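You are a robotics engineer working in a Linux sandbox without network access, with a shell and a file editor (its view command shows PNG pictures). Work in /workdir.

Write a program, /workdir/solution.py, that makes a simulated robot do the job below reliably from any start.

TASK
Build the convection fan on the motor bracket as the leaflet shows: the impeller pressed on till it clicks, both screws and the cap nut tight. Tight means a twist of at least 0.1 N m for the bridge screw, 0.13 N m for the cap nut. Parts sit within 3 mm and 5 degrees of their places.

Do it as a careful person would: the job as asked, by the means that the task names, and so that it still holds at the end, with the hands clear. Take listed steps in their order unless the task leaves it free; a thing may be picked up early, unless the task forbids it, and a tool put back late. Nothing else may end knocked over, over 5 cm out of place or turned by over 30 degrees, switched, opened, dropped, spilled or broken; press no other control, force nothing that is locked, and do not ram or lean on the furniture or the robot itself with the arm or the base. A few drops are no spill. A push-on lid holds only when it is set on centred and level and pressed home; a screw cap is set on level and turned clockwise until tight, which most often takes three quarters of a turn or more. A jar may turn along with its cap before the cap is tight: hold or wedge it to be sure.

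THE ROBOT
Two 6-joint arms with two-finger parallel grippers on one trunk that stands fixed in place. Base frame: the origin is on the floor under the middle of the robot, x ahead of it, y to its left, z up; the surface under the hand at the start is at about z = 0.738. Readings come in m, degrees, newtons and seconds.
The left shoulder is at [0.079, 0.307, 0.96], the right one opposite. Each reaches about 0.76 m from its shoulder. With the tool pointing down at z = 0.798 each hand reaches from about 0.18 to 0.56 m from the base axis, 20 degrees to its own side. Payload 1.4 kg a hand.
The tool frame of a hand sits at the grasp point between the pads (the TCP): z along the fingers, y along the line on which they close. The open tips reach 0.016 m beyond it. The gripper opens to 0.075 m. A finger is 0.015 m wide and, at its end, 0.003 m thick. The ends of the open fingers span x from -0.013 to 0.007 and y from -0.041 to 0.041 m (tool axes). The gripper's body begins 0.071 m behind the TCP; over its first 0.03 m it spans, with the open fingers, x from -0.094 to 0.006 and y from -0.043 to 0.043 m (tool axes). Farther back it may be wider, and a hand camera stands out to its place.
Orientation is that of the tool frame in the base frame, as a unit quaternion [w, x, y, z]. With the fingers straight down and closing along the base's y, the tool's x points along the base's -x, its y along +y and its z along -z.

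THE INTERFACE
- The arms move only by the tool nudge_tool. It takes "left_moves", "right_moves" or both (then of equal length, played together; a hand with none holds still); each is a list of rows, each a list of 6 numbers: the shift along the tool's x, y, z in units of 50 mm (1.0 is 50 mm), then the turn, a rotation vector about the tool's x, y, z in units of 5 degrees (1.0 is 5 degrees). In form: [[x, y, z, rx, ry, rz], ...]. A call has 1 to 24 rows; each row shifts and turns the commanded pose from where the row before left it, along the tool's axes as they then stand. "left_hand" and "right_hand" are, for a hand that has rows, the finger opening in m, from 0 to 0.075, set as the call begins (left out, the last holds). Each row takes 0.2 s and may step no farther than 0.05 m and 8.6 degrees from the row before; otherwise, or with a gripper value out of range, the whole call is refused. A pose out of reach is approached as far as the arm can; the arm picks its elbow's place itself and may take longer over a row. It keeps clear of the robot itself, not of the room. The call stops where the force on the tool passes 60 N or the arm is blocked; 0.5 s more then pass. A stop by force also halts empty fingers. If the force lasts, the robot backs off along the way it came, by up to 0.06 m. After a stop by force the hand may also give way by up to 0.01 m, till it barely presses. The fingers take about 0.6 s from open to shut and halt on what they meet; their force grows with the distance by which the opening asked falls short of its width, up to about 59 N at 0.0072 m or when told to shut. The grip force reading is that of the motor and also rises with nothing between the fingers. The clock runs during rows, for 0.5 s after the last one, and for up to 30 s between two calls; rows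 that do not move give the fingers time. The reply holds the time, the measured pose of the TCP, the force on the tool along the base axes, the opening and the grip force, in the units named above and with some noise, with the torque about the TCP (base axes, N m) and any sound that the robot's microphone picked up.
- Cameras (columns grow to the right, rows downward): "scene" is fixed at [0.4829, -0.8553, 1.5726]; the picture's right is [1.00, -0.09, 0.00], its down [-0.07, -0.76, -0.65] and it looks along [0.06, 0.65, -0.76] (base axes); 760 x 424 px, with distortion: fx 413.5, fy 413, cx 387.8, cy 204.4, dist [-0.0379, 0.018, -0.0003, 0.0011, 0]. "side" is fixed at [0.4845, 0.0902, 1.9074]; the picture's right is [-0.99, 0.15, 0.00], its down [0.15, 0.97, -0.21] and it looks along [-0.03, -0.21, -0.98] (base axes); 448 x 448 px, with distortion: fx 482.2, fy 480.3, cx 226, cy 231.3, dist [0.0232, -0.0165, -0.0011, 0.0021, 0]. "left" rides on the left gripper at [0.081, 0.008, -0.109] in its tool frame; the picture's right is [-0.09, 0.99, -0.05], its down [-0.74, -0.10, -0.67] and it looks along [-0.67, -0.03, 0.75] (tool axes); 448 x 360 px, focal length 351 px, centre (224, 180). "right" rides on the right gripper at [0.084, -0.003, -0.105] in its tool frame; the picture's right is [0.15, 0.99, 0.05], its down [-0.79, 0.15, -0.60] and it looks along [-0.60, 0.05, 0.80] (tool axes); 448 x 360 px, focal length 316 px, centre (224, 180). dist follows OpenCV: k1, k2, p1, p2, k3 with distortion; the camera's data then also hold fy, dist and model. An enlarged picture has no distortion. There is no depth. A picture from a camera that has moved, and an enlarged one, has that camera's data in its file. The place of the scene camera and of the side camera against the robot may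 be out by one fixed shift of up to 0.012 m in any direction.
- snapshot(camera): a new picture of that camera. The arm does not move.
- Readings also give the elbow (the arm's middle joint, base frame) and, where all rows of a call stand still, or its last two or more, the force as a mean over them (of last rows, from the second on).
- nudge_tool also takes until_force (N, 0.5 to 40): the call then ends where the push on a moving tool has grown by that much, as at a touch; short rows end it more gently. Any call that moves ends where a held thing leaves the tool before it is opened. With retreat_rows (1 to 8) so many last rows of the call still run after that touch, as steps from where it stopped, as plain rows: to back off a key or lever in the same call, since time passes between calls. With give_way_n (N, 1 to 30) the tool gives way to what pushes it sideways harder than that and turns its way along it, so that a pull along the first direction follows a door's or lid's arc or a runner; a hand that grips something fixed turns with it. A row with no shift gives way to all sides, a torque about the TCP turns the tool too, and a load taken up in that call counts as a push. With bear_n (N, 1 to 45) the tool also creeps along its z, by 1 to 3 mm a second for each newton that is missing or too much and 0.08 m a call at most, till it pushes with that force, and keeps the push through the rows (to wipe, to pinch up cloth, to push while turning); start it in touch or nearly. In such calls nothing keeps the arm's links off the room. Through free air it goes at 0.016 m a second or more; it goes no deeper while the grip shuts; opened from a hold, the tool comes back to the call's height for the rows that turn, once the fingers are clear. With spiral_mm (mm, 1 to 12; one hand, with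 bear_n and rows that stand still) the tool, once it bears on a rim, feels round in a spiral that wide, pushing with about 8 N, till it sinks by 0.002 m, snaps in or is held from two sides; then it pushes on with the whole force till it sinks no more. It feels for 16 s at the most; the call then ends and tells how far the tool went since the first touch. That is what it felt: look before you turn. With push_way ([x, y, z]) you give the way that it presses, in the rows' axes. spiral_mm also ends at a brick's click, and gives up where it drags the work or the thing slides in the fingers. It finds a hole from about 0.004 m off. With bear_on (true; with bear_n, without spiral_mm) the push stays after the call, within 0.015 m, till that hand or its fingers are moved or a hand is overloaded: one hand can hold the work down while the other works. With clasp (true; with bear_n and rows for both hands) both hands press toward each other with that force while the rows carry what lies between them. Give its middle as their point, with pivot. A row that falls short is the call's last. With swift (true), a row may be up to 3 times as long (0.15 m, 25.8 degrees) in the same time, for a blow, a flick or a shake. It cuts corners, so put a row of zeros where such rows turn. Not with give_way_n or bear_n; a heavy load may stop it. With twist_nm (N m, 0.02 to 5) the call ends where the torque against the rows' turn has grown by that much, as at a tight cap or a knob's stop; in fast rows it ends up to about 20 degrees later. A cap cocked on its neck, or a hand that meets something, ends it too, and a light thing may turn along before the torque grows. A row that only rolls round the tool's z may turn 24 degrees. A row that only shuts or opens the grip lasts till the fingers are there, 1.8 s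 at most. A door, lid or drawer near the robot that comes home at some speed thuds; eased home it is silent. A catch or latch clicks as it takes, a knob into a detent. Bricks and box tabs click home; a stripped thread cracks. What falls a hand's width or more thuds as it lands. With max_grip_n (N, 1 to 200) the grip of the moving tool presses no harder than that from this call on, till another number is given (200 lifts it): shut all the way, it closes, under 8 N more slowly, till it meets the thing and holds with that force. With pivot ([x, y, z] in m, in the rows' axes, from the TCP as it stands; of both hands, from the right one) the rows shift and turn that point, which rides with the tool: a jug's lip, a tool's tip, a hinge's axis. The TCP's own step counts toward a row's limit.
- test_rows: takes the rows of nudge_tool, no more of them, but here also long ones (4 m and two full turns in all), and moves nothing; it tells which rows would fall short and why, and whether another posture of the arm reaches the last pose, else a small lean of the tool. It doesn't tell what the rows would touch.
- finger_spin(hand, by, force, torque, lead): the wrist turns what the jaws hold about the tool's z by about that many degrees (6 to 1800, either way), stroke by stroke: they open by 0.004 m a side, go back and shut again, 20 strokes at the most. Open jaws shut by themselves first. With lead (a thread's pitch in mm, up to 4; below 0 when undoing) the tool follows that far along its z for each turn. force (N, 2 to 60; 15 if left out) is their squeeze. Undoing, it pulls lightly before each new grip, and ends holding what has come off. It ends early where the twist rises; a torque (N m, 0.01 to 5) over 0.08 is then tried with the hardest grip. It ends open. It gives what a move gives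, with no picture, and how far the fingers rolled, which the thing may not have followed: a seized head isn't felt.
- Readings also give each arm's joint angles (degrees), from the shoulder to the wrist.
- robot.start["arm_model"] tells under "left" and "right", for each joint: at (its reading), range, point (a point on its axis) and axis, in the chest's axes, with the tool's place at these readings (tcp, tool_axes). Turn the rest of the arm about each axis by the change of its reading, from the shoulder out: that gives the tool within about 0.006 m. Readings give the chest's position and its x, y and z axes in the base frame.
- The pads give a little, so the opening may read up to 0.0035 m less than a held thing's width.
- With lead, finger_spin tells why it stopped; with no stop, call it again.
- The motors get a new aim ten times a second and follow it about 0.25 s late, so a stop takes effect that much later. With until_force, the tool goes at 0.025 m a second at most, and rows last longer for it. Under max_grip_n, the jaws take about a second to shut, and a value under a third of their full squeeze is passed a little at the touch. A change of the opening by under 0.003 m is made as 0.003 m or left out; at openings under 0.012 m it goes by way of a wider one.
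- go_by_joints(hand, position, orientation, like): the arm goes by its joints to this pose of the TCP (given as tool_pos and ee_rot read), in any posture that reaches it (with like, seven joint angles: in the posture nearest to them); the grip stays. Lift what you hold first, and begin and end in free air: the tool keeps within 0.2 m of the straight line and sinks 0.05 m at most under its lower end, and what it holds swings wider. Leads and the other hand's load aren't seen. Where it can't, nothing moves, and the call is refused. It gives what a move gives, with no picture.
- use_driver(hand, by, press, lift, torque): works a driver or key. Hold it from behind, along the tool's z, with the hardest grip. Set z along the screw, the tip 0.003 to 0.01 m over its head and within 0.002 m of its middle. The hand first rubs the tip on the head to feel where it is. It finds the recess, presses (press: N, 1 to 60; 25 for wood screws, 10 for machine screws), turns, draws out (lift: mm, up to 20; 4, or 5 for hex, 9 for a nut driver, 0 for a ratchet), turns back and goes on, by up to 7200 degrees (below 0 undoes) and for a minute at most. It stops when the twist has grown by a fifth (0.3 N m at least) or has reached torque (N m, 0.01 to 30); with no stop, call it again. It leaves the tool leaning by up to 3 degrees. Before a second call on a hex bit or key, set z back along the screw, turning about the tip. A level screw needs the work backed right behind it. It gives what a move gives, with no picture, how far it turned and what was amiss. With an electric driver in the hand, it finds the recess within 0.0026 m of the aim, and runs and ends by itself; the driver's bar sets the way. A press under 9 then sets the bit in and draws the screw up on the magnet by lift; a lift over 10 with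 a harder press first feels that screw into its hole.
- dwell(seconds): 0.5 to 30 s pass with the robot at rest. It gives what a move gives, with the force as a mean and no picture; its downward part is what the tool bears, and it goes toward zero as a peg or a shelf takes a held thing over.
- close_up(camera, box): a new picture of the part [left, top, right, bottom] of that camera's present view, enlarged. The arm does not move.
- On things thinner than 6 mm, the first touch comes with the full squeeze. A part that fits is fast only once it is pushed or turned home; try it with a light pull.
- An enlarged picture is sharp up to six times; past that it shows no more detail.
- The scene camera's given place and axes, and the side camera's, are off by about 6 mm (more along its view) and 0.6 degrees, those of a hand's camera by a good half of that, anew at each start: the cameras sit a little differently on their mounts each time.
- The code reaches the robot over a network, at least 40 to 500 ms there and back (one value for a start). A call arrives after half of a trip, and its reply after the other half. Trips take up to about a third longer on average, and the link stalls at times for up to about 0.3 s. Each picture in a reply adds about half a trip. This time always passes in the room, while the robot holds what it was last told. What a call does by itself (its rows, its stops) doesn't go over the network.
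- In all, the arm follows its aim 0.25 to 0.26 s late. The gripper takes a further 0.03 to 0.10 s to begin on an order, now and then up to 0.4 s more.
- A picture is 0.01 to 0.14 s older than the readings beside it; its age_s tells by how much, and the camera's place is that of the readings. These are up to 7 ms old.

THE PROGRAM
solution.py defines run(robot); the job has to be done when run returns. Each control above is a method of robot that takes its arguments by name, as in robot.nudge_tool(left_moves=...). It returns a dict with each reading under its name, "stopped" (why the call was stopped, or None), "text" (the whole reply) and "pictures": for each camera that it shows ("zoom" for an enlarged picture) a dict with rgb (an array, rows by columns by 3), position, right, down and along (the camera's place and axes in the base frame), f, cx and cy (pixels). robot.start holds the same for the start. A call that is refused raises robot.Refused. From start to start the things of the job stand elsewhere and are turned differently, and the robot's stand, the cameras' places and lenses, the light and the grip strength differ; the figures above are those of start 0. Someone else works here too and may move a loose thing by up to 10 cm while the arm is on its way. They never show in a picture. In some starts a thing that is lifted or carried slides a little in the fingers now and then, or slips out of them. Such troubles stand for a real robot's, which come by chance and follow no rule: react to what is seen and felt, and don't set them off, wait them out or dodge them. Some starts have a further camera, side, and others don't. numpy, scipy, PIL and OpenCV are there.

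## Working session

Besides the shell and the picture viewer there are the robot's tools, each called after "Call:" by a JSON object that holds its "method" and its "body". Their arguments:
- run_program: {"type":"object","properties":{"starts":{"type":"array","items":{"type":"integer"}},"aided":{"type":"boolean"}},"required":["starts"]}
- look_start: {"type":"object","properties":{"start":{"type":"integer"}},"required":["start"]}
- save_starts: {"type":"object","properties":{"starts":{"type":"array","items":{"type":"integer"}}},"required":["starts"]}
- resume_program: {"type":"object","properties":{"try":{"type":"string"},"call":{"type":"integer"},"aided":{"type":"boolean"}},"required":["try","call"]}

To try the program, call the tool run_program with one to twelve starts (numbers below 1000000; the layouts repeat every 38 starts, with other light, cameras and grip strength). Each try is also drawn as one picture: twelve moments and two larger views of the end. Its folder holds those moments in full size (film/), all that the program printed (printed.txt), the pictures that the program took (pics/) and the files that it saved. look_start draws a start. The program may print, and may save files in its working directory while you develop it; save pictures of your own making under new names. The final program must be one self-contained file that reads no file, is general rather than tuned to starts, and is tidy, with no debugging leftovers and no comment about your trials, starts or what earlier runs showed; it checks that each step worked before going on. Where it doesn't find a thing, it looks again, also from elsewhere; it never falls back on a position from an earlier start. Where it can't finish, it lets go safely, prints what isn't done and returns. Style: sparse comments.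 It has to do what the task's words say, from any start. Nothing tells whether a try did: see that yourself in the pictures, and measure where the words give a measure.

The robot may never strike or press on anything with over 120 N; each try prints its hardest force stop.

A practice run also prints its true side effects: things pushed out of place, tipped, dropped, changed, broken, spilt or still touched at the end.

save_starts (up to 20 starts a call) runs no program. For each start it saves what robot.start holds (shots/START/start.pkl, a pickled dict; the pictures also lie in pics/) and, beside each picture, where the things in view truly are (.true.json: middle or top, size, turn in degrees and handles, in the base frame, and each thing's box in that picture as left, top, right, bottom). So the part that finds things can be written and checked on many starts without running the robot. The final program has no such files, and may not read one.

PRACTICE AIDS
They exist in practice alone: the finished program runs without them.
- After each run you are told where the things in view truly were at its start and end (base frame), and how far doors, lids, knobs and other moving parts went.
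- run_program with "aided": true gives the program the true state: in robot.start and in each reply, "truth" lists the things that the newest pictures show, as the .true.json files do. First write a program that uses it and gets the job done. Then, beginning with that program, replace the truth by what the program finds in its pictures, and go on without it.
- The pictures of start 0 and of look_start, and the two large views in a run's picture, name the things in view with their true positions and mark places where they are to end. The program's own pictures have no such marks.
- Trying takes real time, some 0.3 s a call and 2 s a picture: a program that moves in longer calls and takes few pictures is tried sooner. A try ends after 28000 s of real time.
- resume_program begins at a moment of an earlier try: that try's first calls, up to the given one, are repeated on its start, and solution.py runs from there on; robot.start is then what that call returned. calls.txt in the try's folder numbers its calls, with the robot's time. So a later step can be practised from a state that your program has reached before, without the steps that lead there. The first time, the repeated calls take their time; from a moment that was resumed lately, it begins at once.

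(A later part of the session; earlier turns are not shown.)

```bash
cd /workdir && cat src/e_belief.py src/f_arm.py src/g_world.py dev/debug.py
```

```text
# ---------------------------------------------------------------- what is known

class Belief:
    """One Kalman filter over the errors of the arms, the cameras and the places of the things."""

    def __init__(self):
        self.x, self.P = np.zeros(0), np.zeros((0, 0))

    def add(self, deviations):
        slots = list(range(len(self.x), len(self.x) + len(deviations)))
        self.x, self.P = np.pad(self.x, (0, len(slots))), np.pad(self.P, (0, len(slots)))
        self.P[slots, slots] = np.square(deviations)
        return slots

    def fade(self, slots, keep, noise):
        self.x[slots] *= keep
        self.P[slots] *= keep
        self.P[:, slots] *= keep
        self.P[np.ix_(slots, slots)] += noise

    def slopes(self, quantity, slots):
        value, H = quantity(), []
        for slot in slots:
            self.x[slot] += 1e-6
            H.append((quantity() - value) / 1e-6)
            self.x[slot] -= 1e-6
        return value, np.array(H).T

    def relation(self, a, b):
        """The pose of frame b in frame a, and its covariance."""
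        T, slots = inv(a.pose()) @ b.pose(), sorted(set(a.slots()) ^ set(b.slots()))
        H = self.slopes(lambda: untwist(inv(a.pose() @ T) @ b.pose()), slots)[1]
        return T, H @ self.P[np.ix_(slots, slots)] @ H.T

    def learn(self, quantity, slots, info, pull=0.0):
        """Takes in that the quantity is about zero, with that information matrix."""
        before = self.x.copy()
        for _ in range(2):
            value, H = self.slopes(quantity, slots)
            PH = self.P[:, slots] @ H.T
            gain = PH @ inv(np.eye(len(value)) + info @ H @ PH[slots])
            self.x = before + gain @ (pull - info @ (value + H @ (before - self.x)[slots]))
        self.P -= gain @ info @ PH.T
        self.P = (self.P + self.P.T) / 2


def deviations(across, up, tilt, turn):
    return np.array([across * MM, across * MM, up * MM, tilt * DEG, tilt * DEG, turn * DEG])


class Frame:
    """A pose, known with some error, against a parent frame."""

    def __init__(self, belief, parent, T, errors):
        self.belief, self.own = belief, belief.add(np.zeros(6))
        self.fix(parent, T, errors)

    def fix(self, parent, T, errors, axes=None):
        self.parent, self.T = parent, T
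        self.belief.fade(self.own, 0, 0)
        self.loosen(errors, axes)

    def loosen(self, errors, axes=None):
        """Adds errors, given along some axes in the base frame or along the frame's own."""
        self.T = self.local()
        self.belief.x[self.own] = 0
        M = np.eye(6) if axes is None else np.kron(np.eye(2), self.pose()[:3, :3].T @ axes)
        self.belief.fade(self.own, 1, M @ np.diag(np.square(errors)) @ M.T)

    def local(self):
        return self.T @ twist(self.belief.x[self.own])

    def pose(self):
        return self.local() if self.parent is None else self.parent.pose() @ self.local()

    def place(self, point=(0, 0, 0)):
        return apply(self.pose(), point)

    def slots(self):
        return self.own + ([] if self.parent is None else self.parent.slots())


class Thing(Frame):
    def __init__(self, kind, shapes, *placing):
        super().__init__(*placing)
        self.kind, self.shapes = kind, shapes
        self.skin = np.vstack([shape.skin(5 * MM) for shape in shapes if shape.solid])
        self.middle = (self.skin.min(0) + self.skin.max(0)) / 2
        self.height = self.skin[:, 2].max()
        self.size = norm(self.skin - self.middle, axis=1).max()


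# ---------------------------------------------------------------- arms

STILL = [0.0] * 6
WOBBLE = deviations(0.6, 0.6, 0.15, 0.15)


def camera_pose(picture):
    U, _, V = np.linalg.svd(np.array([picture['right'], picture['down'], picture['along']], float).T)
    return pose(picture['position'], U @ V)


class Arm:
    """Moves one arm by its joints, makes up for their friction and tells where the tool truly is."""

    def __init__(self, robot, side, belief):
        self.robot, self.side, self.belief = robot, side, belief
        self.mirror = 1 if side == 'right' else -1
        model = robot.start['arm_model'][side]
        self.base = np.array(model['point'][0]) * [1, 1, 0] + robot.start['chest position']
        self.q, self.play, self.held = self.angles(model['at']), np.zeros(6), None
        self.offset = belief.add(np.array([1, 1.5, 2, 3, 2.5, 2.5]) * DEG)
        self.sag = belief.add(np.array([0, 0.7, 0.7, 1.5, 1.5, 1]) * DEG)
        self.lash = belief.add(np.array([0.1, 0.03, 0.03, 0.1, 0.1, 0.1]) * DEG)
        self.wobble = belief.add(WOBBLE)
        self.band = np.array([[0.4, 1.2, 0.9, 0.9, 0.6, 0.5], [0.4, 1.5, 1.1, 0.9, 0.6, 0.5]]) * DEG
        self.read(robot.start)
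        self.aim, self.opening = forward(self.q, self.base), 0.075
        tool = pose(np.add(model['tcp'], robot.start['chest position']), np.array(model['tool_axes']).T)
        tool = pose(robot.start[side + '_tool_pos'], np.array(robot.start['chest axes']).T @ tool[:3, :3])
        self.mount = twist(untwist(inv(tool) @ camera_pose(robot.start['pictures'][side])))
        self.camera = Frame(belief, self, self.mount, deviations(2.5, 3, 0.4, 0.4))
        eye = self.mount[:3, 3] / MM
        cube = apply(pose(eye, self.mount[:3, :3]), list(itertools.product((-12, 12), (-12, 12), (-24, 0))))
        boom = [(x, eye[1] + y, eye[2] + z) for x in (-20, eye[0]) for y in (-8, 8) for z in (-16, -3)]
        self.hulls = HAND_HULLS + [Hull(cube), Hull(boom)]

    def angles(self, j):
        return np.array([self.mirror * j[0], j[1], j[3] - 90, j[4], self.mirror * (j[5] - 90), self.mirror * j[6]]) * DEG

    def read(self, reply):
        self.reply = reply
        q = self.angles(reply[self.side + '_joint angles'])
        T = forward(q, self.base)
        R = Rotation.from_quat(np.roll(reply[self.side + '_ee_rot'], -1)).as_matrix()
        miss = untwist(pose(reply[self.side + '_tool_pos'] - T[:3, 3], R @ T[:3, :3].T))
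        weight = np.array([17, 17, 17, 1, 1, 1])
        J = jacobian(q, self.base) * weight[:, None]
        self.settle(q + solve(J.T @ J + np.eye(6), J.T @ (miss * weight)))
        self.width = reply[self.side + '_grip_width']
        self.force = np.array(reply.get(self.side + '_mean force', reply[self.side + '_contact_force']))

    def settle(self, q):
        step, self.q = q - self.q, q
        self.play = np.clip(self.play + np.where(abs(step) > 0.1 * DEG, step / (0.1 * DEG), 0), -1, 1)
        self.load = self.loads(q)
        keep = np.exp(-abs(step).max() / (40 * DEG))
        self.belief.fade(self.wobble, keep, np.diag(WOBBLE ** 2) * (1 - keep ** 2))

    def loads(self, q):
        return -jacobian(q, self.base, (-0.04, 0, -0.12))[2] / 0.3

    def error(self, load, play):
        x = self.belief.x
        return x[self.offset] + x[self.sag] * load - (x[self.lash] + np.array([1, 0, 0, 1, 1, 1]) * 0.08 * DEG) * play

    def pose(self):
        return forward(self.q + self.error(self.load, self.play), self.base) @ twist(self.belief.x[self.wobble])

    def slots(self):
        return self.offset + self.sag + self.lash + self.wobble

    def joints(self, T):
        """The joint readings at which the tool is truly at T."""
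        q = inverse(T @ twist(-self.belief.x[self.wobble]), self.base)
        return q - self.error(self.loads(q), 0)

    def rows_to(self, q):
        start, goal = self.aim, forward(q, self.base)
        x = untwist(inv(start) @ goal)
        rows, n = [], int(max(norm(x[:3]) / 0.048, norm(x[3:]) / (8.3 * DEG))) + 1
        for k in range(n):
            T = between(start, goal, (k + 1) / n)
            x, self.aim = untwist(inv(self.aim) @ T), T
            rows.append(np.concatenate([x[:3] / 0.05, x[3:] / (5 * DEG)]).tolist())
        return rows

    def send(self, rows, opening=None, **options):
        if opening is not None:
            self.opening = options[self.side + '_hand'] = float(np.clip(opening, 0, 0.075))
        for k in range(0, len(rows), 24):
            self.read(self.robot.nudge_tool(**{self.side + '_moves': rows[k:k + 24]}, **options))
            if self.reply['stopped'] or 'out of reach' in self.reply['text']:
                self.aim = forward(self.q, self.base)
                raise Trouble(f'the {self.side} arm was stopped: {self.reply["stopped"] or "out of reach"}')

    def lead(self, way):
        """How far the command has to run ahead of joints that move this way."""
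        return np.where(way > 0, self.band[0], self.band[1]) * way

    def follow(self, route, opening=None, rest=2, free=True, **options):
        """Goes through a list of joint readings, a row or more for each."""
        rows, last, way, run = [], self.q, np.zeros(6), np.zeros(6)
        for k, q in enumerate(route):
            ahead = route[min(k + 1, len(route) - 1)] - last
            turned = np.where(abs(ahead) > 0.04 * DEG, np.sign(ahead), way)
            run = np.where(turned == way, run, 0) + abs(q - last)
            way = turned
            if k == 0:
                rows += self.rows_to(last + 0.8 * self.lead(way))
            rows += self.rows_to(q + self.lead(way))
            last = q
        self.send(rows + [STILL] * rest, opening, **options)
        if free and rest:
            for j in np.flatnonzero(run > 0.7 * DEG):
                short = np.clip((last - self.q)[j] * way[j], -0.6 * DEG, 0.6 * DEG)
                self.band[:, j] += short * (np.array([0.3, 0.05]) if way[j] > 0 else np.array([0.05, 0.3]))
            self.band = self.band.clip(0.05 * DEG, 2.6 * DEG)

    def line(self, start, goal, step=0.02):
        x = untwist(inv(start) @ goal)
        n = int(max(norm(x[:3]) / step, norm(x[3:]) / (6 * DEG))) + 1
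        return [self.joints(between(start, goal, (k + 1) / n)) for k in range(n)]

    def go(self, goal, step=0.02, **options):
        route = self.line(self.pose(), goal, step)
        if min(map(slack, route)) < min(slack(self.q), 0) - 1.5 * DEG:
            raise Trouble(f'the {self.side} arm cannot reach that far')
        self.follow(route, **options)

    def synchronise(self):
        """Makes the commanded pose known again; in free air only."""
        self.aim = forward(np.clip(self.q, LOWEST, HIGHEST), self.base)
        turn = np.roll(Rotation.from_matrix(self.aim[:3, :3]).as_quat(), 1)
        self.read(self.robot.go_by_joints(hand=self.side, position=self.aim[:3, 3].tolist(), orientation=turn.tolist()))

    def grip(self, opening, force=200, wait=3):
        self.send([STILL] * wait, opening, max_grip_n=force)

    def distance(self, points, width):
        """How far points in the tool's frame are from the fingers, and from the rest of the hand."""
        folded = points.copy()
        folded[:, 1] = abs(points[:, 1]) - width / 2
        return (np.min([hull.distance(folded) for hull in FINGER_HULLS], 0),
                np.min([hull.distance(points) for hull in self.hulls], 0))

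    def hides(self, eye, points, margin):
        T = inv(self.pose())
        eye, points = apply(T, eye), apply(T, points)
        hidden = covered(self.hulls if norm(eye) > 0.16 else HAND_HULLS, eye, points, 3 * MM)
        shift = np.array([0, self.width / 2, 0])
        for flip in ([1, 1, 1], [1, -1, 1]):
            hidden |= covered(FINGER_HULLS, eye * flip - shift, points * flip - shift, margin)
        return hidden


# ---------------------------------------------------------------- the bench

class Bench:
    """The cameras, the arms and the things, and the ways to measure where they are."""

    def __init__(self, robot):
        self.robot, self.belief, self.things = robot, Belief(), []
        self.top = Frame(self.belief, None, pose(UP * 0.738), deviations(0, 8, 0.05, 0))
        self.arms = [Arm(robot, side, self.belief) for side in ('left', 'right')]
        self.lenses = robot.start['pictures']
        self.cameras = {arm.side: arm.camera for arm in self.arms}
        self.fixed = [name for name in self.lenses if name not in self.cameras]
        for name in self.fixed:
            self.cameras[name] = Frame(self.belief, None, camera_pose(self.lenses[name]), deviations(8, 11, 0.6, 0.6))

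    def level(self):
        return self.top.place()[2]

    def add(self, kind, T, errors, shapes=None):
        thing = Thing(kind, shapes or DRAWINGS[kind], self.belief, self.top, inv(self.top.pose()) @ T, np.zeros(6))
        thing.loosen(errors, np.eye(3))
        self.things.append(thing)
        return thing

    def shoot(self, camera, box=None):
        if box is None:
            picture = self.robot.snapshot(camera=camera)['pictures'][camera]
        else:
            picture = self.robot.close_up(camera=camera, box=[int(round(b)) for b in box])['pictures']['zoom']
        for arm in self.arms:
            if arm.side == camera:
                axes = (camera_pose(picture) @ inv(arm.mount))[:3, :3]
                arm.q = inverse(pose(picture['position'] - axes @ arm.mount[:3, 3], axes), arm.base)
        return View(picture, self.cameras[camera])

    def zoom(self, camera, point, radius):
        """An enlarged picture of a ball round the point, or None if that is out of sight."""
        lens = self.lenses[camera]
        size, p = np.array(np.shape(lens['rgb'])[1::-1]), apply(inv(self.cameras[camera].pose()), point)
        u = p[:2] / max(p[2], 1e-3)
        u = u * (1 + lens.get('dist', [0])[0] * min(u @ u, 1)) * lens['f'] + [lens['cx'], lens['cy']]
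        if (u < 0).any() or (u > size).any():
            return None
        half = size / 2 * np.clip(2 * radius / p[2] * lens['f'] / size.min(), 1 / 6, 1)
        if half[0] > 0.45 * size[0]:
            return self.shoot(camera)
        u = np.clip(u, half, size - half)
        return self.shoot(camera, np.concatenate([u - half, u + half]))

    def hider(self, view, *ignored):
        """A test for whether points in the camera's frame are hidden by the hands or by other things."""
        C = view.frame.pose()
        others = [(thing, inv(thing.pose()) @ C) for thing in self.things if thing not in ignored]

        def hidden(points):
            out = np.zeros(len(points), bool)
            rays = points / norm(points, axis=1)[:, None]
            for thing, T in others:
                middle = apply(inv(T), thing.middle)
                if (middle @ middle - (rays @ middle) ** 2).min() < (thing.size + 2 * MM) ** 2:
                    out |= covered(thing.shapes, T[:3, 3], apply(T, points - rays * 0.8 * MM), 0.3 * MM)
            for arm in self.arms:
                out |= arm.hides(C[:3, 3], apply(C, points), (0.2 if arm.camera is view.frame else 1.5) * MM)
            return out
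        return hidden

    def take(self, view, frame, fit):
        slots = sorted(set(view.frame.slots()) ^ set(frame.slots()))
        self.belief.learn(lambda: untwist(inv(view.frame.pose() @ fit.T) @ frame.pose()), slots, fit.info, fit.pull)

    def compare(self, view, thing, shapes=None, turns=None):
        T, spread_ = self.belief.relation(view.frame, thing)
        if T[2, 3] < 0.03:
            return None
        if turns is None:
            n = int(min(np.sqrt(spread_[5, 5]) * 2.5, np.pi) / (5 * DEG)) if len(thing.shapes) > 1 else 0
            turns = np.arange(-n, n + 1) * 5 * DEG
        return match(view, shapes or thing.shapes, T, spread_, self.hider(view, thing), turns)

    def measure(self, view, thing, least=0.45, shapes=None, turns=None):
        """Looks for a thing near its expected place in a picture and learns from it. Tells whether it is there."""
        fit = view and self.compare(view, thing, shapes, turns)
        good = bool(fit) and fit.score > least and fit.strain < 40
        if good:
            self.take(view, thing, fit)
        return good

    def measure_fingers(self, arm, view):
        T, spread_ = self.belief.relation(view.frame, arm)
        fit = match(view, finger_lines(arm.width), T, spread_, lambda points: np.zeros(len(points), bool))
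        if fit and fit.score > 0.5:
            self.take(view, arm, fit)



# ======== development harness ========
import pickle as _pk, time as _time, traceback as _tb
np.set_printoptions(suppress=True, precision=2, linewidth=200)
_OUT = None; _N = [0]; _PICS = []; _CALLS = []; TRUTH = {}; _FITS = []; SAVE_FITS = True; KEEP = True
NAMES = {'motor bracket': 'bracket', 'motor rotor': 'rotor', 'motor stator': 'stator', 'thrust bush': 'bush', 'bearing bridge': 'bridge', 'cooling disc': 'disc', 'shaft collar': 'collar', 'fiber washer': 'washer', 'bridge screw': 'screw', 'fan impeller': 'impeller', 'cap nut': 'nut', 'long spacer': 'long spacer', 'short spacer': 'short spacer'}
def say(*a):
    print(f'#{_N[0]}', *a, file=_OUT, flush=True)
_STD = ('tool_pos', 'ee_rot', 'contact_force', 'mean force', 'wrist_torque', 'grip_width', 'grasp_force', 'joint angles', 'elbow', 'chest', 'joints allow', 'times; it', 'taken')
class Spy:
    def __init__(s, robot): s.r = robot; s.start = robot.start; s.Refused = robot.Refused
    def __getattr__(s, name):
        f = getattr(s.r, name)
        def call(**kw):
            _N[0] += 1
            r = f(**kw)
            ex = [l for l in r['text'].split('\n') if not l.startswith('t:') and not any(k in l.split(':')[0] for k in _STD)]
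            if ex or r['stopped']: say('  REPLY', name, r['stopped'], ex)
            if 'truth' in r: TRUTH['now'] = r['truth']
            _CALLS.append((_N[0], name, kw, {k: v for k, v in r.items() if k != 'pictures'}))
            return r
        return call
def draw(view, items, sc=1):
    im = cv2.resize(np.ascontiguousarray(view.rgb[..., ::-1]), None, fx=sc, fy=sc, interpolation=cv2.INTER_CUBIC)
    for shapes, T, col, hid in items:
        P = outline(shapes, T, 4 * T[2, 3] / view.f)[0]; P = apply(T, P)
        if hid: P = P[~hid(P)]
        for x, y in view.pixels(P).clip(-9, 3000): cv2.circle(im, (int(round((x + .5) * sc - .5)), int(round((y + .5) * sc - .5))), sc // 2, col, -1)
    return im
_shoot = Bench.shoot
def shoot(self, camera, box=None):
    v = _shoot(self, camera, box); v.n = _N[0]; v.cam = camera
    if KEEP: _PICS.append(dict(n=v.n, cam=camera, png=cv2.imencode('.jpg', v.rgb, [1, 97])[1], f=v.f, cx=v.centre[0] + .5, cy=v.centre[1] + .5, C=v.frame.pose(), level=self.level(), arms=[(a.q.copy(), a.width, a.pose(), a.mount, a.camera.local(), a.play.copy(), a.held and a.held.kind) for a in self.arms], truth=TRUTH.get('now'), things=[(t.kind, t.pose()) for t in self.things]))
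    return v
Bench.shoot = shoot
_match = match
def match(view, shapes, expected, spread_, hidden, *a, **k):
    fit = _match(view, shapes, expected, spread_, hidden, *a, **k)
    name = next((n for n, s in DRAWINGS.items() if s is shapes or shapes[0] in s), 'other')
    if hasattr(view, 'n') and SAVE_FITS:
        C = view.frame.pose()
        if fit:
            say(f'   fit {view.cam} {name} score {fit.score:.2f} n {fit.count} share {fit.share:.2f} strain {fit.strain:.1f} d', C[:3, :3] @ (fit.T[:3, 3] - expected[:3, 3]) / MM, (C @ expected)[:3, :3] @ untwist(inv(expected) @ fit.T)[3:] / DEG)
            _FITS.append(dict(n=view.n, name=name, T=fit.T, info=fit.info, pull=fit.pull, score=fit.score, strain=fit.strain))
        else: say(f'   fit {view.cam} {name} none')
        im = draw(view, [(shapes, expected, (255, 255, 0), hidden)] + ([(shapes, fit.T, (0, 0, 255), hidden)] if fit else []))
        if fit: cv2.putText(im, f'{fit.score:.2f} {fit.strain:.0f}', (3, 30), 0, .45, (0, 255, 255), 1)
        cv2.imwrite(f'f{view.n:04d}_{name.replace(" ", "")}.jpg', im, [1, 90])
    return fit
def true_pose(t, level):
    k = NAMES[t['name']]; c = np.array(t['centre']); T = yawed(t['yaw'] * DEG, [c[0], c[1], level + (0.013 if k == 'washer' else 0)])
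    if k == 'stator': T = T @ pose([-0.016, 0, 0])
    return T
def run(robot):
    global _OUT
    _OUT = open('log.txt', 'w'); t0 = _time.time()
    if 'truth' in robot.start: TRUTH['now'] = robot.start['truth']
    try: main(Spy(robot))
    except Exception: say(_tb.format_exc()); print('EXC', _tb.format_exc()[-300:])
    finally:
        say('real', _time.time() - t0, 'cpu', _time.process_time())
        _pk.dump((_CALLS, _FITS), open('log.pkl', 'wb'))
        for k in range(0, len(_PICS), 60): _pk.dump(_PICS[k:k + 60], open(f'pics{k // 60}.pkl', 'wb'))
```

```bash
cd /workdir && cat dev/vis0.py | head -100; cat dev/dims.py; cat dev/e4.py; cat mont.py show.py; ls runs/009_start14 | head -100
```

```text
import numpy as np, cv2
from scipy.spatial.transform import Rotation as Rot
def rv(v): return cv2.Rodrigues(np.array(v,float))[0]
def lg(R): return Rot.from_matrix(R).as_rotvec()
def pose(p,R=np.eye(3)):
    T=np.eye(4); T[:3,:3]=R; T[:3,3]=p; return T
def move(T,P): return P@T[:3,:3].T+T[:3,3]
inv=np.linalg.inv
def twist(x): return pose(x[:3],rv(x[3:]))
def untwist(T): return np.r_[T[:3,3],lg(T[:3,:3])]
class Cyl:
    def __init__(s,r,z0,z1,x=0,y=0): s.r,s.z0,s.z1=r*1e-3,z0*1e-3,z1*1e-3; s.c=np.array([x,y,0])*1e-3
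    def edges(s,eye,gap):
        n=40; a=np.arange(n)*2*np.pi/n
        u=np.c_[np.cos(a),np.sin(a),0*a]; t=np.c_[-np.sin(a),np.cos(a),0*a]
        P=[s.c+s.r*u+[0,0,s.z1]]; D=[t]
        if s.z1>s.z0+1e-4:
            P.append(s.c+s.r*u+[0,0,s.z0]); D.append(t)
            e=(eye-s.c)[:2]; d=np.hypot(*e)
            if d>s.r:
                m=12
                for sg in(1,-1):
                    b=np.arctan2(e[1],e[0])+sg*np.arccos(s.r/d)
                    P.append(s.c+np.c_[np.full(m,s.r*np.cos(b)),np.full(m,s.r*np.sin(b)),s.z0+(np.arange(m)+.5)/m*(s.z1-s.z0)]); D.append(np.tile([0,0,1.],(m,1)))
        return np.vstack(P),np.vstack(D)
    def hides(s,eye,P,m=-5e-5):
        if s.z1-s.z0<1e-4: return np.zeros(len(P),bool)
        d=P-eye; e=(eye-s.c)[:2]; a=(d[:,:2]**2).sum(1); b=d[:,:2]@e; q=b*b-a*(e@e-(s.r+m)**2); w=np.sqrt(np.maximum(q,0))
        z=np.sort((np.array([[s.z0-m],[s.z1+m]])-eye[2])/d[:,2],0)
        return np.maximum(np.maximum((-b-w)/a,z[0]),0)<np.minimum(np.minimum((-b+w)/a,z[1]),1)
class Box:
    def __init__(s,x0,x1,y0,y1,z0,z1): s.b=np.array([[x0,y0,z0],[x1,y1,z1]])*1e-3
    def edges(s,eye,gap):
        P=[];D=[]; flat=s.b[1,2]-s.b[0,2]<1e-4
        for k in range(2 if flat else 3):
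            m=24 if k<2 else 3
            for i in(0,1):
                for j in(0,1):
                    a,b=[x for x in range(3) if x!=k]
                    if flat and j: continue
                    p=np.zeros((m,3)); p[:,k]=s.b[0,k]+(np.arange(m)+.5)/m*(s.b[1,k]-s.b[0,k]); p[:,a]=s.b[i,a]; p[:,b]=s.b[j,b]
                    P.append(p); D.append(np.tile(np.eye(3)[k],(m,1)))
        return np.vstack(P),np.vstack(D)
    def hides(s,eye,P,m=-5e-5):
        if s.b[1,2]-s.b[0,2]<1e-4: return np.zeros(len(P),bool)
        t=np.sort((s.b[:,None]+[[[-m]],[[m]]]-eye)/(P-eye),0)
        return np.maximum(t[0].max(1),0)<np.minimum(t[1].min(1),1)
class View:
    def __init__(s,c):
        s.rgb=c['rgb']; s.f=c['f']; s.c=np.array([c['cx'],c['cy']])-.5
        U,_,V=np.linalg.svd(np.array([c['right'],c['down'],c['along']]).T); s.T=pose(c['position'],U@V)
        s.lin=cv2.GaussianBlur(s.rgb.astype(np.float32)+25,(0,0),.7); s.img=np.log(s.lin); s.size=np.array(s.rgb.shape[1::-1])
    def px(s,P): return P[...,:2]/P[...,2:]*s.f+s.c
def outline(v,model,T,keep=None):
    eye=inv(T)[:3,3]; E=[m.edges(eye,0) for m in model]; P=np.vstack([e[0] for e in E]); D=np.vstack([e[1] for e in E])
    if keep is None:
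        u=v.px(move(T,P)); keep=((u>3)&(u<v.size-4)).all(1)
        for m in model: keep&=~m.hides(eye,P)
    P,D=P[keep],D[keep]; u=v.px(move(T,P)); t=v.px(move(T,P+D*1e-5))-u; t/=np.linalg.norm(t,axis=1)[:,None]
    return P,u,t[:,::-1]*[1,-1],keep
def profile(v,u,n,L):
    k=np.arange(-2*L-1,2*L+2)*.5; t=n[:,::-1]*[-1,1]
    g=0
    for a in(-2,-1,0,1,2):
        m=(u[:,None]+a*t[:,None]+k[None,:,None]*n[:,None]).astype(np.float32)
        g=g+cv2.remap(v.lin,m[...,0],m[...,1],cv2.INTER_CUBIC,borderMode=cv2.BORDER_REPLICATE)/5
    return np.linalg.norm(g[:,2:]-g[:,:-2],axis=2)/g.mean((1,2))[:,None],k[1:-1]
def nearest(v,u,n,L):
    g,k=profile(v,u,n,L)
    pk=(g[:,1:-1]>=g[:,2:])&(g[:,1:-1]>g[:,:-2]); s=g[:,1:-1]**2; s=pk*s/(s+.06**2)*np.exp(-.5*(k[1:-1]/(L*.5))**2)
    j=s.argmax(1)+1; i=np.arange(len(j)); a,b,c=g[i,j-1],g[i,j],g[i,j+1]
    return k[j]+.25*(a-c)/np.minimum(a-2*b+c,-1e-6)*(s.max(1)>0),(b*b/(b*b+.05**2))*(s.max(1)>0)
def jac(v,T,P,n):
    u=v.px(move(T,P)); return np.array([((v.px(move(T@twist(e*1e-6),P))-u)*n).sum(1)/1e-6 for e in np.eye(6)]).T
def fit(v,model,T,Ls=(24,24,16,16,12,12,8,8,6,4,4,3,2,2),sd=np.array([.01]*3+[.1]*3)):
    T0=T
    for L in Ls:
        P,u,n,_=outline(v,model,T); r,w0=nearest(v,u,n,L); J=jac(v,T,P,n); x=np.zeros(6); x0=untwist(inv(T)@T0); sg=L/5
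        for it in range(5):
            w=w0/(1+((r-J@x)/sg)**2)/sg**2; x=np.linalg.solve(J.T@(J*w[:,None])+np.diag(1/sd**2),J.T@(w*r)+x0/sd**2)
        T=T@twist(x)
    return T,np.mean(w0*(abs(r-J@x)<.8))
def shift(v,model,T,R):
    P,u,n,_=outline(v,model,T); im=cv2.GaussianBlur(v.img,(0,0),1.)
    gx,gy=cv2.Sobel(im,-1,1,0)/8,cv2.Sobel(im,-1,0,1)/8; S=np.zeros((2*R+1,2*R+1)); b=np.round(np.arctan2(n[:,1],n[:,0])/np.pi*8).astype(int)%8
    for k in range(8):
        a=k*np.pi/8; g=((gx*np.cos(a)+gy*np.sin(a))**2).sum(2); h=((gy*np.cos(a)-gx*np.sin(a))**2).sum(2)
        g=np.pad(cv2.GaussianBlur(g/(g+4*h+.04**2),(0,0),2),R)
        for x,y in np.round(u[b==k]).astype(int): S+=g[y:y+2*R+1,x:x+2*R+1]
    y,x=np.unravel_index(S.argmax(),S.shape); return pose([(x-R)*T[2,3]/v.f,(y-R)*T[2,3]/v.f,0])@T
def draw(v,items,sc=1):
    im=cv2.resize(v.rgb[...,::-1],None,fx=sc,fy=sc,interpolation=cv2.INTER_CUBIC)
    for model,T in items:
        for x,y in outline(v,model,T)[1]: cv2.circle(im,(int(round((x+.5)*sc-.5)),int(round((y+.5)*sc-.5))),0 if sc==1 else 1,(0,0,255),-1)
    return im
def bracket(a=80,b=55,top=54,d=26,rb=11,hb=14,ri=4.2,xp=-55,hp=29,rp=4,lx0=25,lx1=75,ly0=-48.5,ly1=-39.5,rpost=4.5,rh=2.5,rt=4.3,z0=0):
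    h=3
    return [Box(-a,a,-b,b,z0,h),Box(lx0,lx1,ly0,ly1,h,h),Cyl(rb,h,hb),Cyl(ri,hb,hb),Cyl(rp,h,hp,xp)]+[c for x in(d,-d) for c in(Cyl(rpost,h,top-7,x),Cyl(rt,top-7,top,x),Cyl(rh,top,top,x))]
from vis0 import *
import inspect
def bundle(fn,groups,Ls=(8,6,6,4,4,3,3,2,2,2),fixed=(),sd=np.array([.01]*3+[.1]*3),init={}):
    par={k:float(p.default) for k,p in inspect.signature(fn).parameters.items()}; par.update(init); names=[k for k in par if k not in fixed]; K=len(names)
    Ts=[g[1] for g in groups]; T0=list(Ts)
    for L in Ls:
        M=fn(**par); rows=[];rs=[];ws=[]
        for gi,(views,_) in enumerate(groups):
            for v in views:
                T=Ts[gi]; P,u,n,keep=outline(v,M,T)
                if len(P)<3: continue
                r,w=nearest(v,u,n,L); J=np.zeros((len(r),K+6*len(groups))); J[:,K+6*gi:K+6*gi+6]=jac(v,T,P,n)
                for i,k in enumerate(names):
                    J[:,i]=((outline(v,fn(**{**par,k:par[k]+.001}),T,keep)[1]-u)*n).sum(1)/.001
                rows.append(J);rs.append(r);ws.append(w)
        J=np.vstack(rows); r=np.concatenate(rs); w0=np.concatenate(ws); x=np.zeros(J.shape[1]); sg=L/5
        pr=np.r_[np.ones(K)*1.,np.tile(1/sd**2,len(groups))]; x0=np.r_[np.zeros(K),np.concatenate([untwist(inv(a)@b) for a,b in zip(Ts,T0)])]
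        for it in range(5):
            w=w0/(1+((r-J@x)/sg)**2)/sg**2; H=J.T@(J*w[:,None])+np.diag(pr); x=np.linalg.solve(H,J.T@(w*r)+pr*x0)
        for i,k in enumerate(names): par[k]+=x[i]
        Ts=[T@twist(x[K+6*i:K+6*i+6]) for i,T in enumerate(Ts)]
    s=np.sqrt(np.diag(inv(H)))
    print(', '.join(f'{k}={par[k]:.2f}({s[i]:.2f})' for i,k in enumerate(names)),'score',np.mean(w0*(abs(r-J@x)<.8)))
    return par,Ts
def main(robot):
    B=Bench(robot); L,R=B.arms
    TT={}
    for t in robot.start['truth']:
        if t['name'] in NAMES: TT.setdefault(NAMES[t['name']],[]).append(t)
    br=B.add('bracket',true_pose(TT['bracket'][0],B.level()),deviations(5,0,0,1))
    for c in B.fixed: B.measure(B.zoom(c,br.place(br.middle),.11),br)
    def look(A,P,h,yaw=0,tilt=10,dx=0,**k):
        Rr=hand_axes(bearing(P-A.base)+yaw*DEG,tilt*DEG); T=pose(P-Rr@np.array([-.5*(h-.05)+dx,0,h]),Rr)
        if slack(A.joints(T))<0: say('skip'); return False
        A.go(T,.04,**k); say('err',(A.pose()-T)[:3,3]/MM,A.band.ravel()/DEG); return True
    for A in (L,R):
        home=A.pose()
        A.synchronise()
        for w,(h,yaw,tilt) in zip((.075,.05,.03,.016,.008),[(.18,0,10),(.13,0,30),(.16,60,10),(.16,-40,15),(.12,0,10)]):
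            if A is L: yaw=-yaw
            if look(A,br.place()+[0,0,.01],h,yaw,tilt,opening=w):
                B.measure(B.shoot(A.side),br)
        for kind,ts in TT.items():
            for t in ts:
                P=np.array(t['centre'])
                if kind=='bracket' or (P[1]>0)!=(A is L) or norm((P-A.base)[:2])<.3: continue
                A.go(pose(np.r_[A.pose()[:2,3],.9],hand_axes(A.q[0],15*DEG)),.04,opening=.075 if t['size'][0]>.03 else .04)
                for h,yaw,tilt in [(.16,0,15),(.07,-35,5),(.07,35,25),(.16,0,15)]:
                    if look(A,P,h+(.07 if kind=='rotor' and h<.1 else 0),yaw,tilt,-.005) and h<.1:
                        v=B.zoom(A.side,P,max(t['size'])*.55+.008); _PICS[-1]['tag']=t
                        cv2.imwrite(f'p_{kind.replace(" ","")}_{v.n}.png',v.rgb[...,::-1])
        A.go(pose([.3,-.4*A.mirror,.9],hand_axes(0,10*DEG)),.04)
        for w in (.075,.05,.03,.016,.008):
            A.grip(w); B.shoot(A.side); _PICS[-1]['tag']='finger'
            B.zoom(A.side,apply(A.pose(),[0,0,.005]),max(w*.5,.018)); _PICS[-1]['tag']='finger'
import sys,cv2,numpy as np,os
def mont(files,out,cols=2,label=True,scale=1):
    I=[cv2.imread(f) if isinstance(f,str) else f for f in files]
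    if scale!=1: I=[cv2.resize(i,None,fx=scale,fy=scale,interpolation=cv2.INTER_AREA if scale<1 else cv2.INTER_CUBIC) for i in I]
    h=max(i.shape[0] for i in I); w=max(i.shape[1] for i in I)
    W=np.zeros((h*((len(I)+cols-1)//cols),w*cols,3),np.uint8)
    for k,i in enumerate(I):
        i=i.copy()
        if label and isinstance(files[k],str): cv2.putText(i,os.path.basename(files[k])[:-4],(3,13),0,.45,(0,255,255),1)
        W[k//cols*h:k//cols*h+i.shape[0],k%cols*w:k%cols*w+i.shape[1]]=i
    cv2.imwrite(out,W)
if __name__=='__main__': mont(sys.argv[3:],'/workdir/pics/m.png',int(sys.argv[1]),scale=float(sys.argv[2]))
import json,glob,pickle,sys
import numpy as np
from PIL import Image
def truth(s):
    d={}
    for f in sorted(glob.glob(f'shots/{s}/pics/*.true.json')):
        for t in json.load(open(f))['things']:
            d[(t['name'],tuple(t['centre']))]=t
    return list(d.values())
if __name__=='__main__':
  for s in range(20):
    st=pickle.load(open(f'shots/{s}/start.pkl','rb'))
    print('==',s,list(st['pictures']), st['pictures']['scene']['position'], st['pictures']['scene']['rgb'].shape, st['pictures']['scene']['f'], st['pictures']['left']['f'], st['pictures']['right']['f'])
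    for t in sorted(truth(s),key=lambda t:t['name']):
        if s<4 or t['name'] in('motor bracket','motor rotor','bridge screw') or t['tilt']>3:print('  ',t['name'],t['centre'],t['size'],t['yaw'],t['tilt'],t['foot_top_z'])
calls.txt
f0001_bracket.jpg
f0002_bracket.jpg
f0005_bracket.jpg
f0007_bracket.jpg
f0009_bracket.jpg
f0011_bracket.jpg
f0013_bracket.jpg
f0072_bracket.jpg
f0074_bracket.jpg
f0076_bracket.jpg
f0078_bracket.jpg
f0080_bracket.jpg
film
film.png
log.pkl
log.txt
p_bridge_100.png
p_bridge_98.png
p_bush_36.png
p_bush_38.png
p_disc_43.png
p_disc_45.png
p_impeller_112.png
p_impeller_114.png
p_longspacer_84.png
p_longspacer_86.png
p_nut_119.png
p_nut_121.png
p_rotor_24.png
p_screw_50.png
p_screw_52.png
p_shortspacer_17.png
p_shortspacer_19.png
p_shortspacer_91.png
p_shortspacer_93.png
p_stator_29.png
p_stator_31.png
p_washer_105.png
p_washer_107.png
pics
pics0.pkl
printed.txt
solution.py
```

View /workdir/pics/leaf.png

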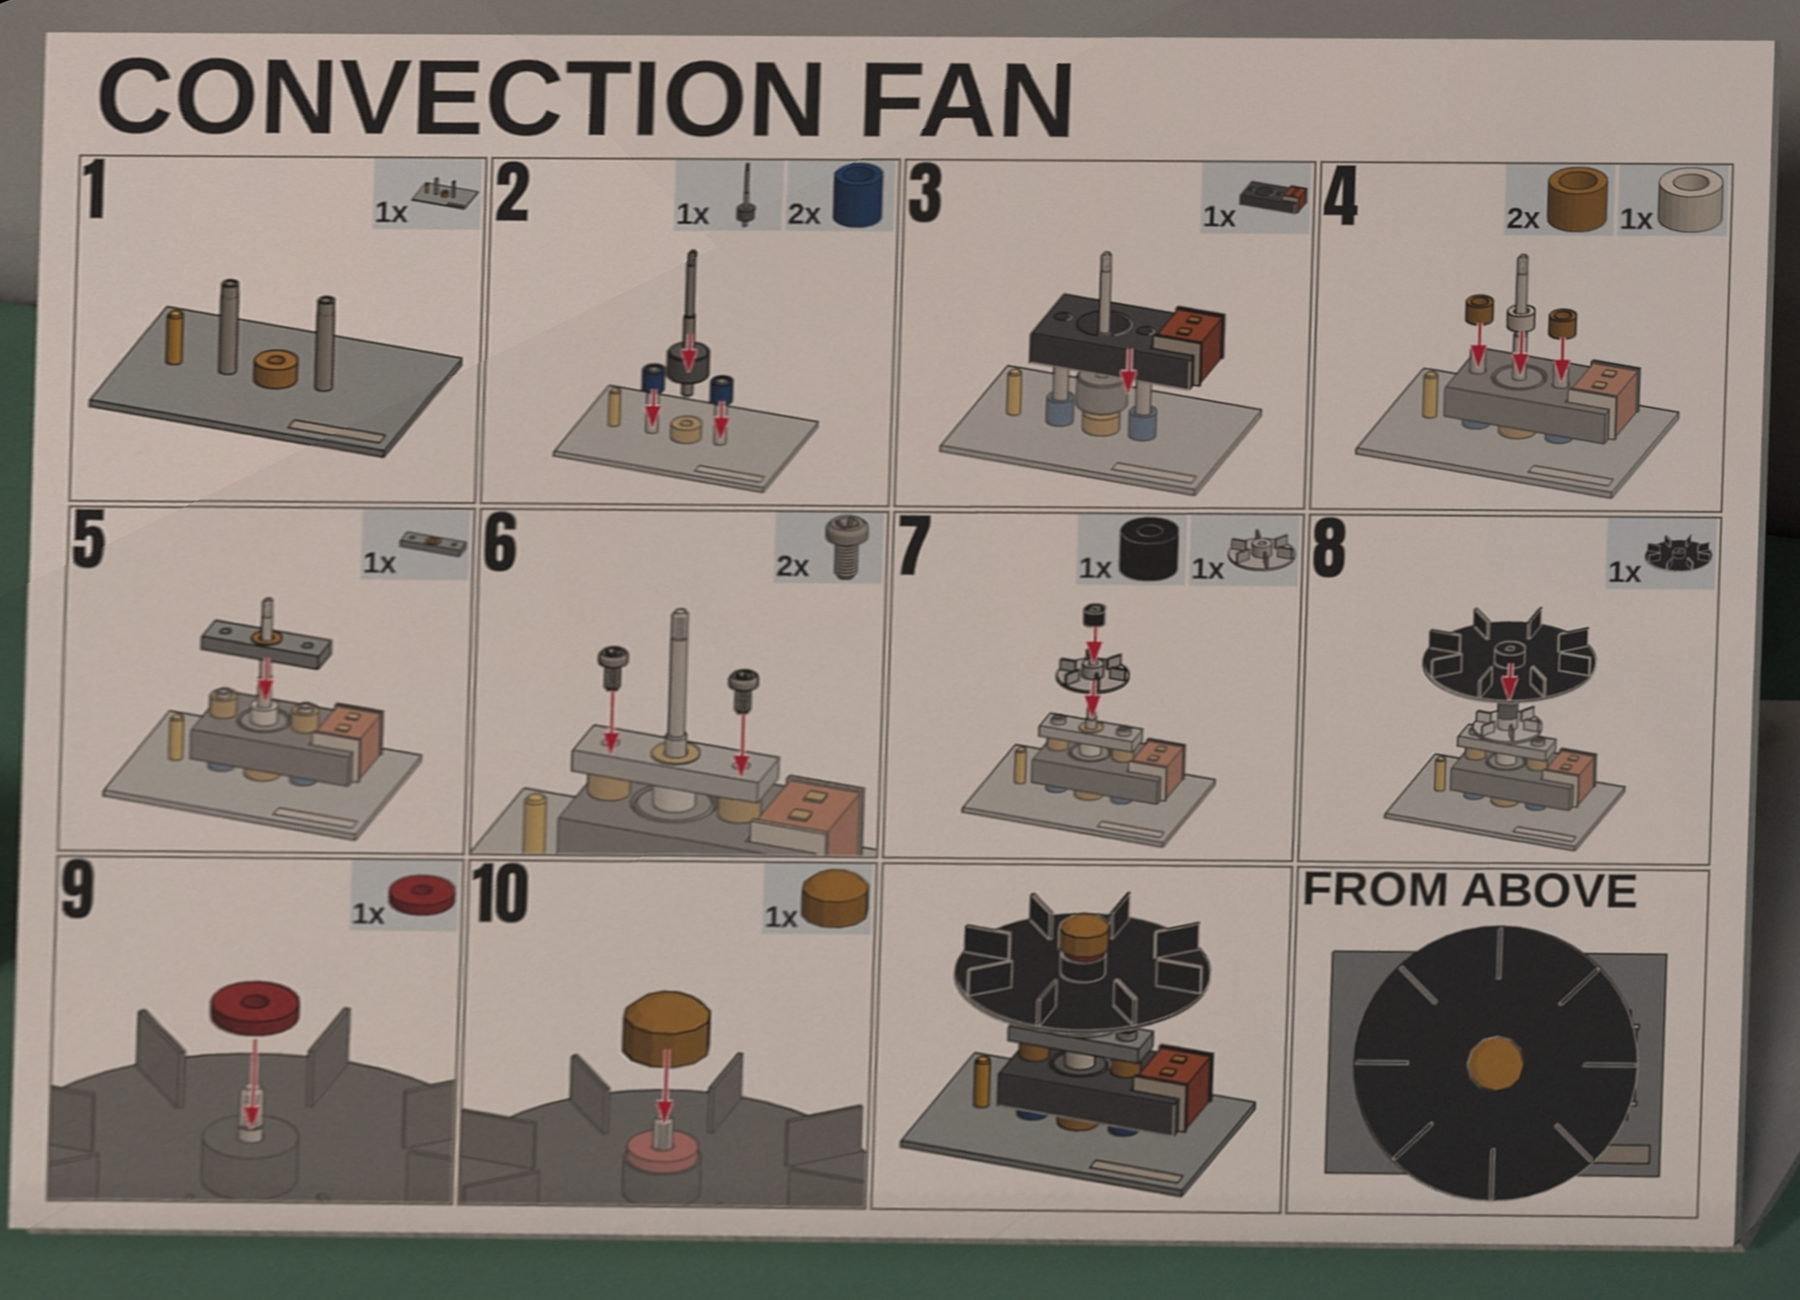

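View /workdir/start0/pics/000_scene.png

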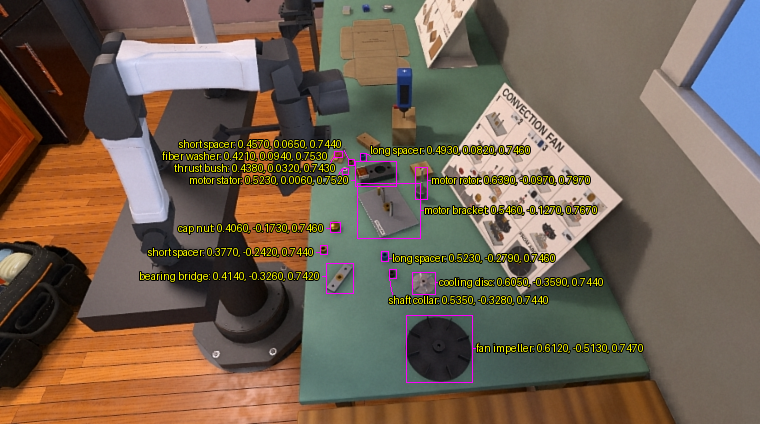

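```bash
cd /workdir && python3 mont.py 4 1 runs/009_start14/p_{stator_29,stator_31,bridge_98,bridge_100,rotor_24,screw_50,screw_52,disc_45,washer_105,washer_107,nut_119,impeller_112}.png
```

```text
(no output)
```

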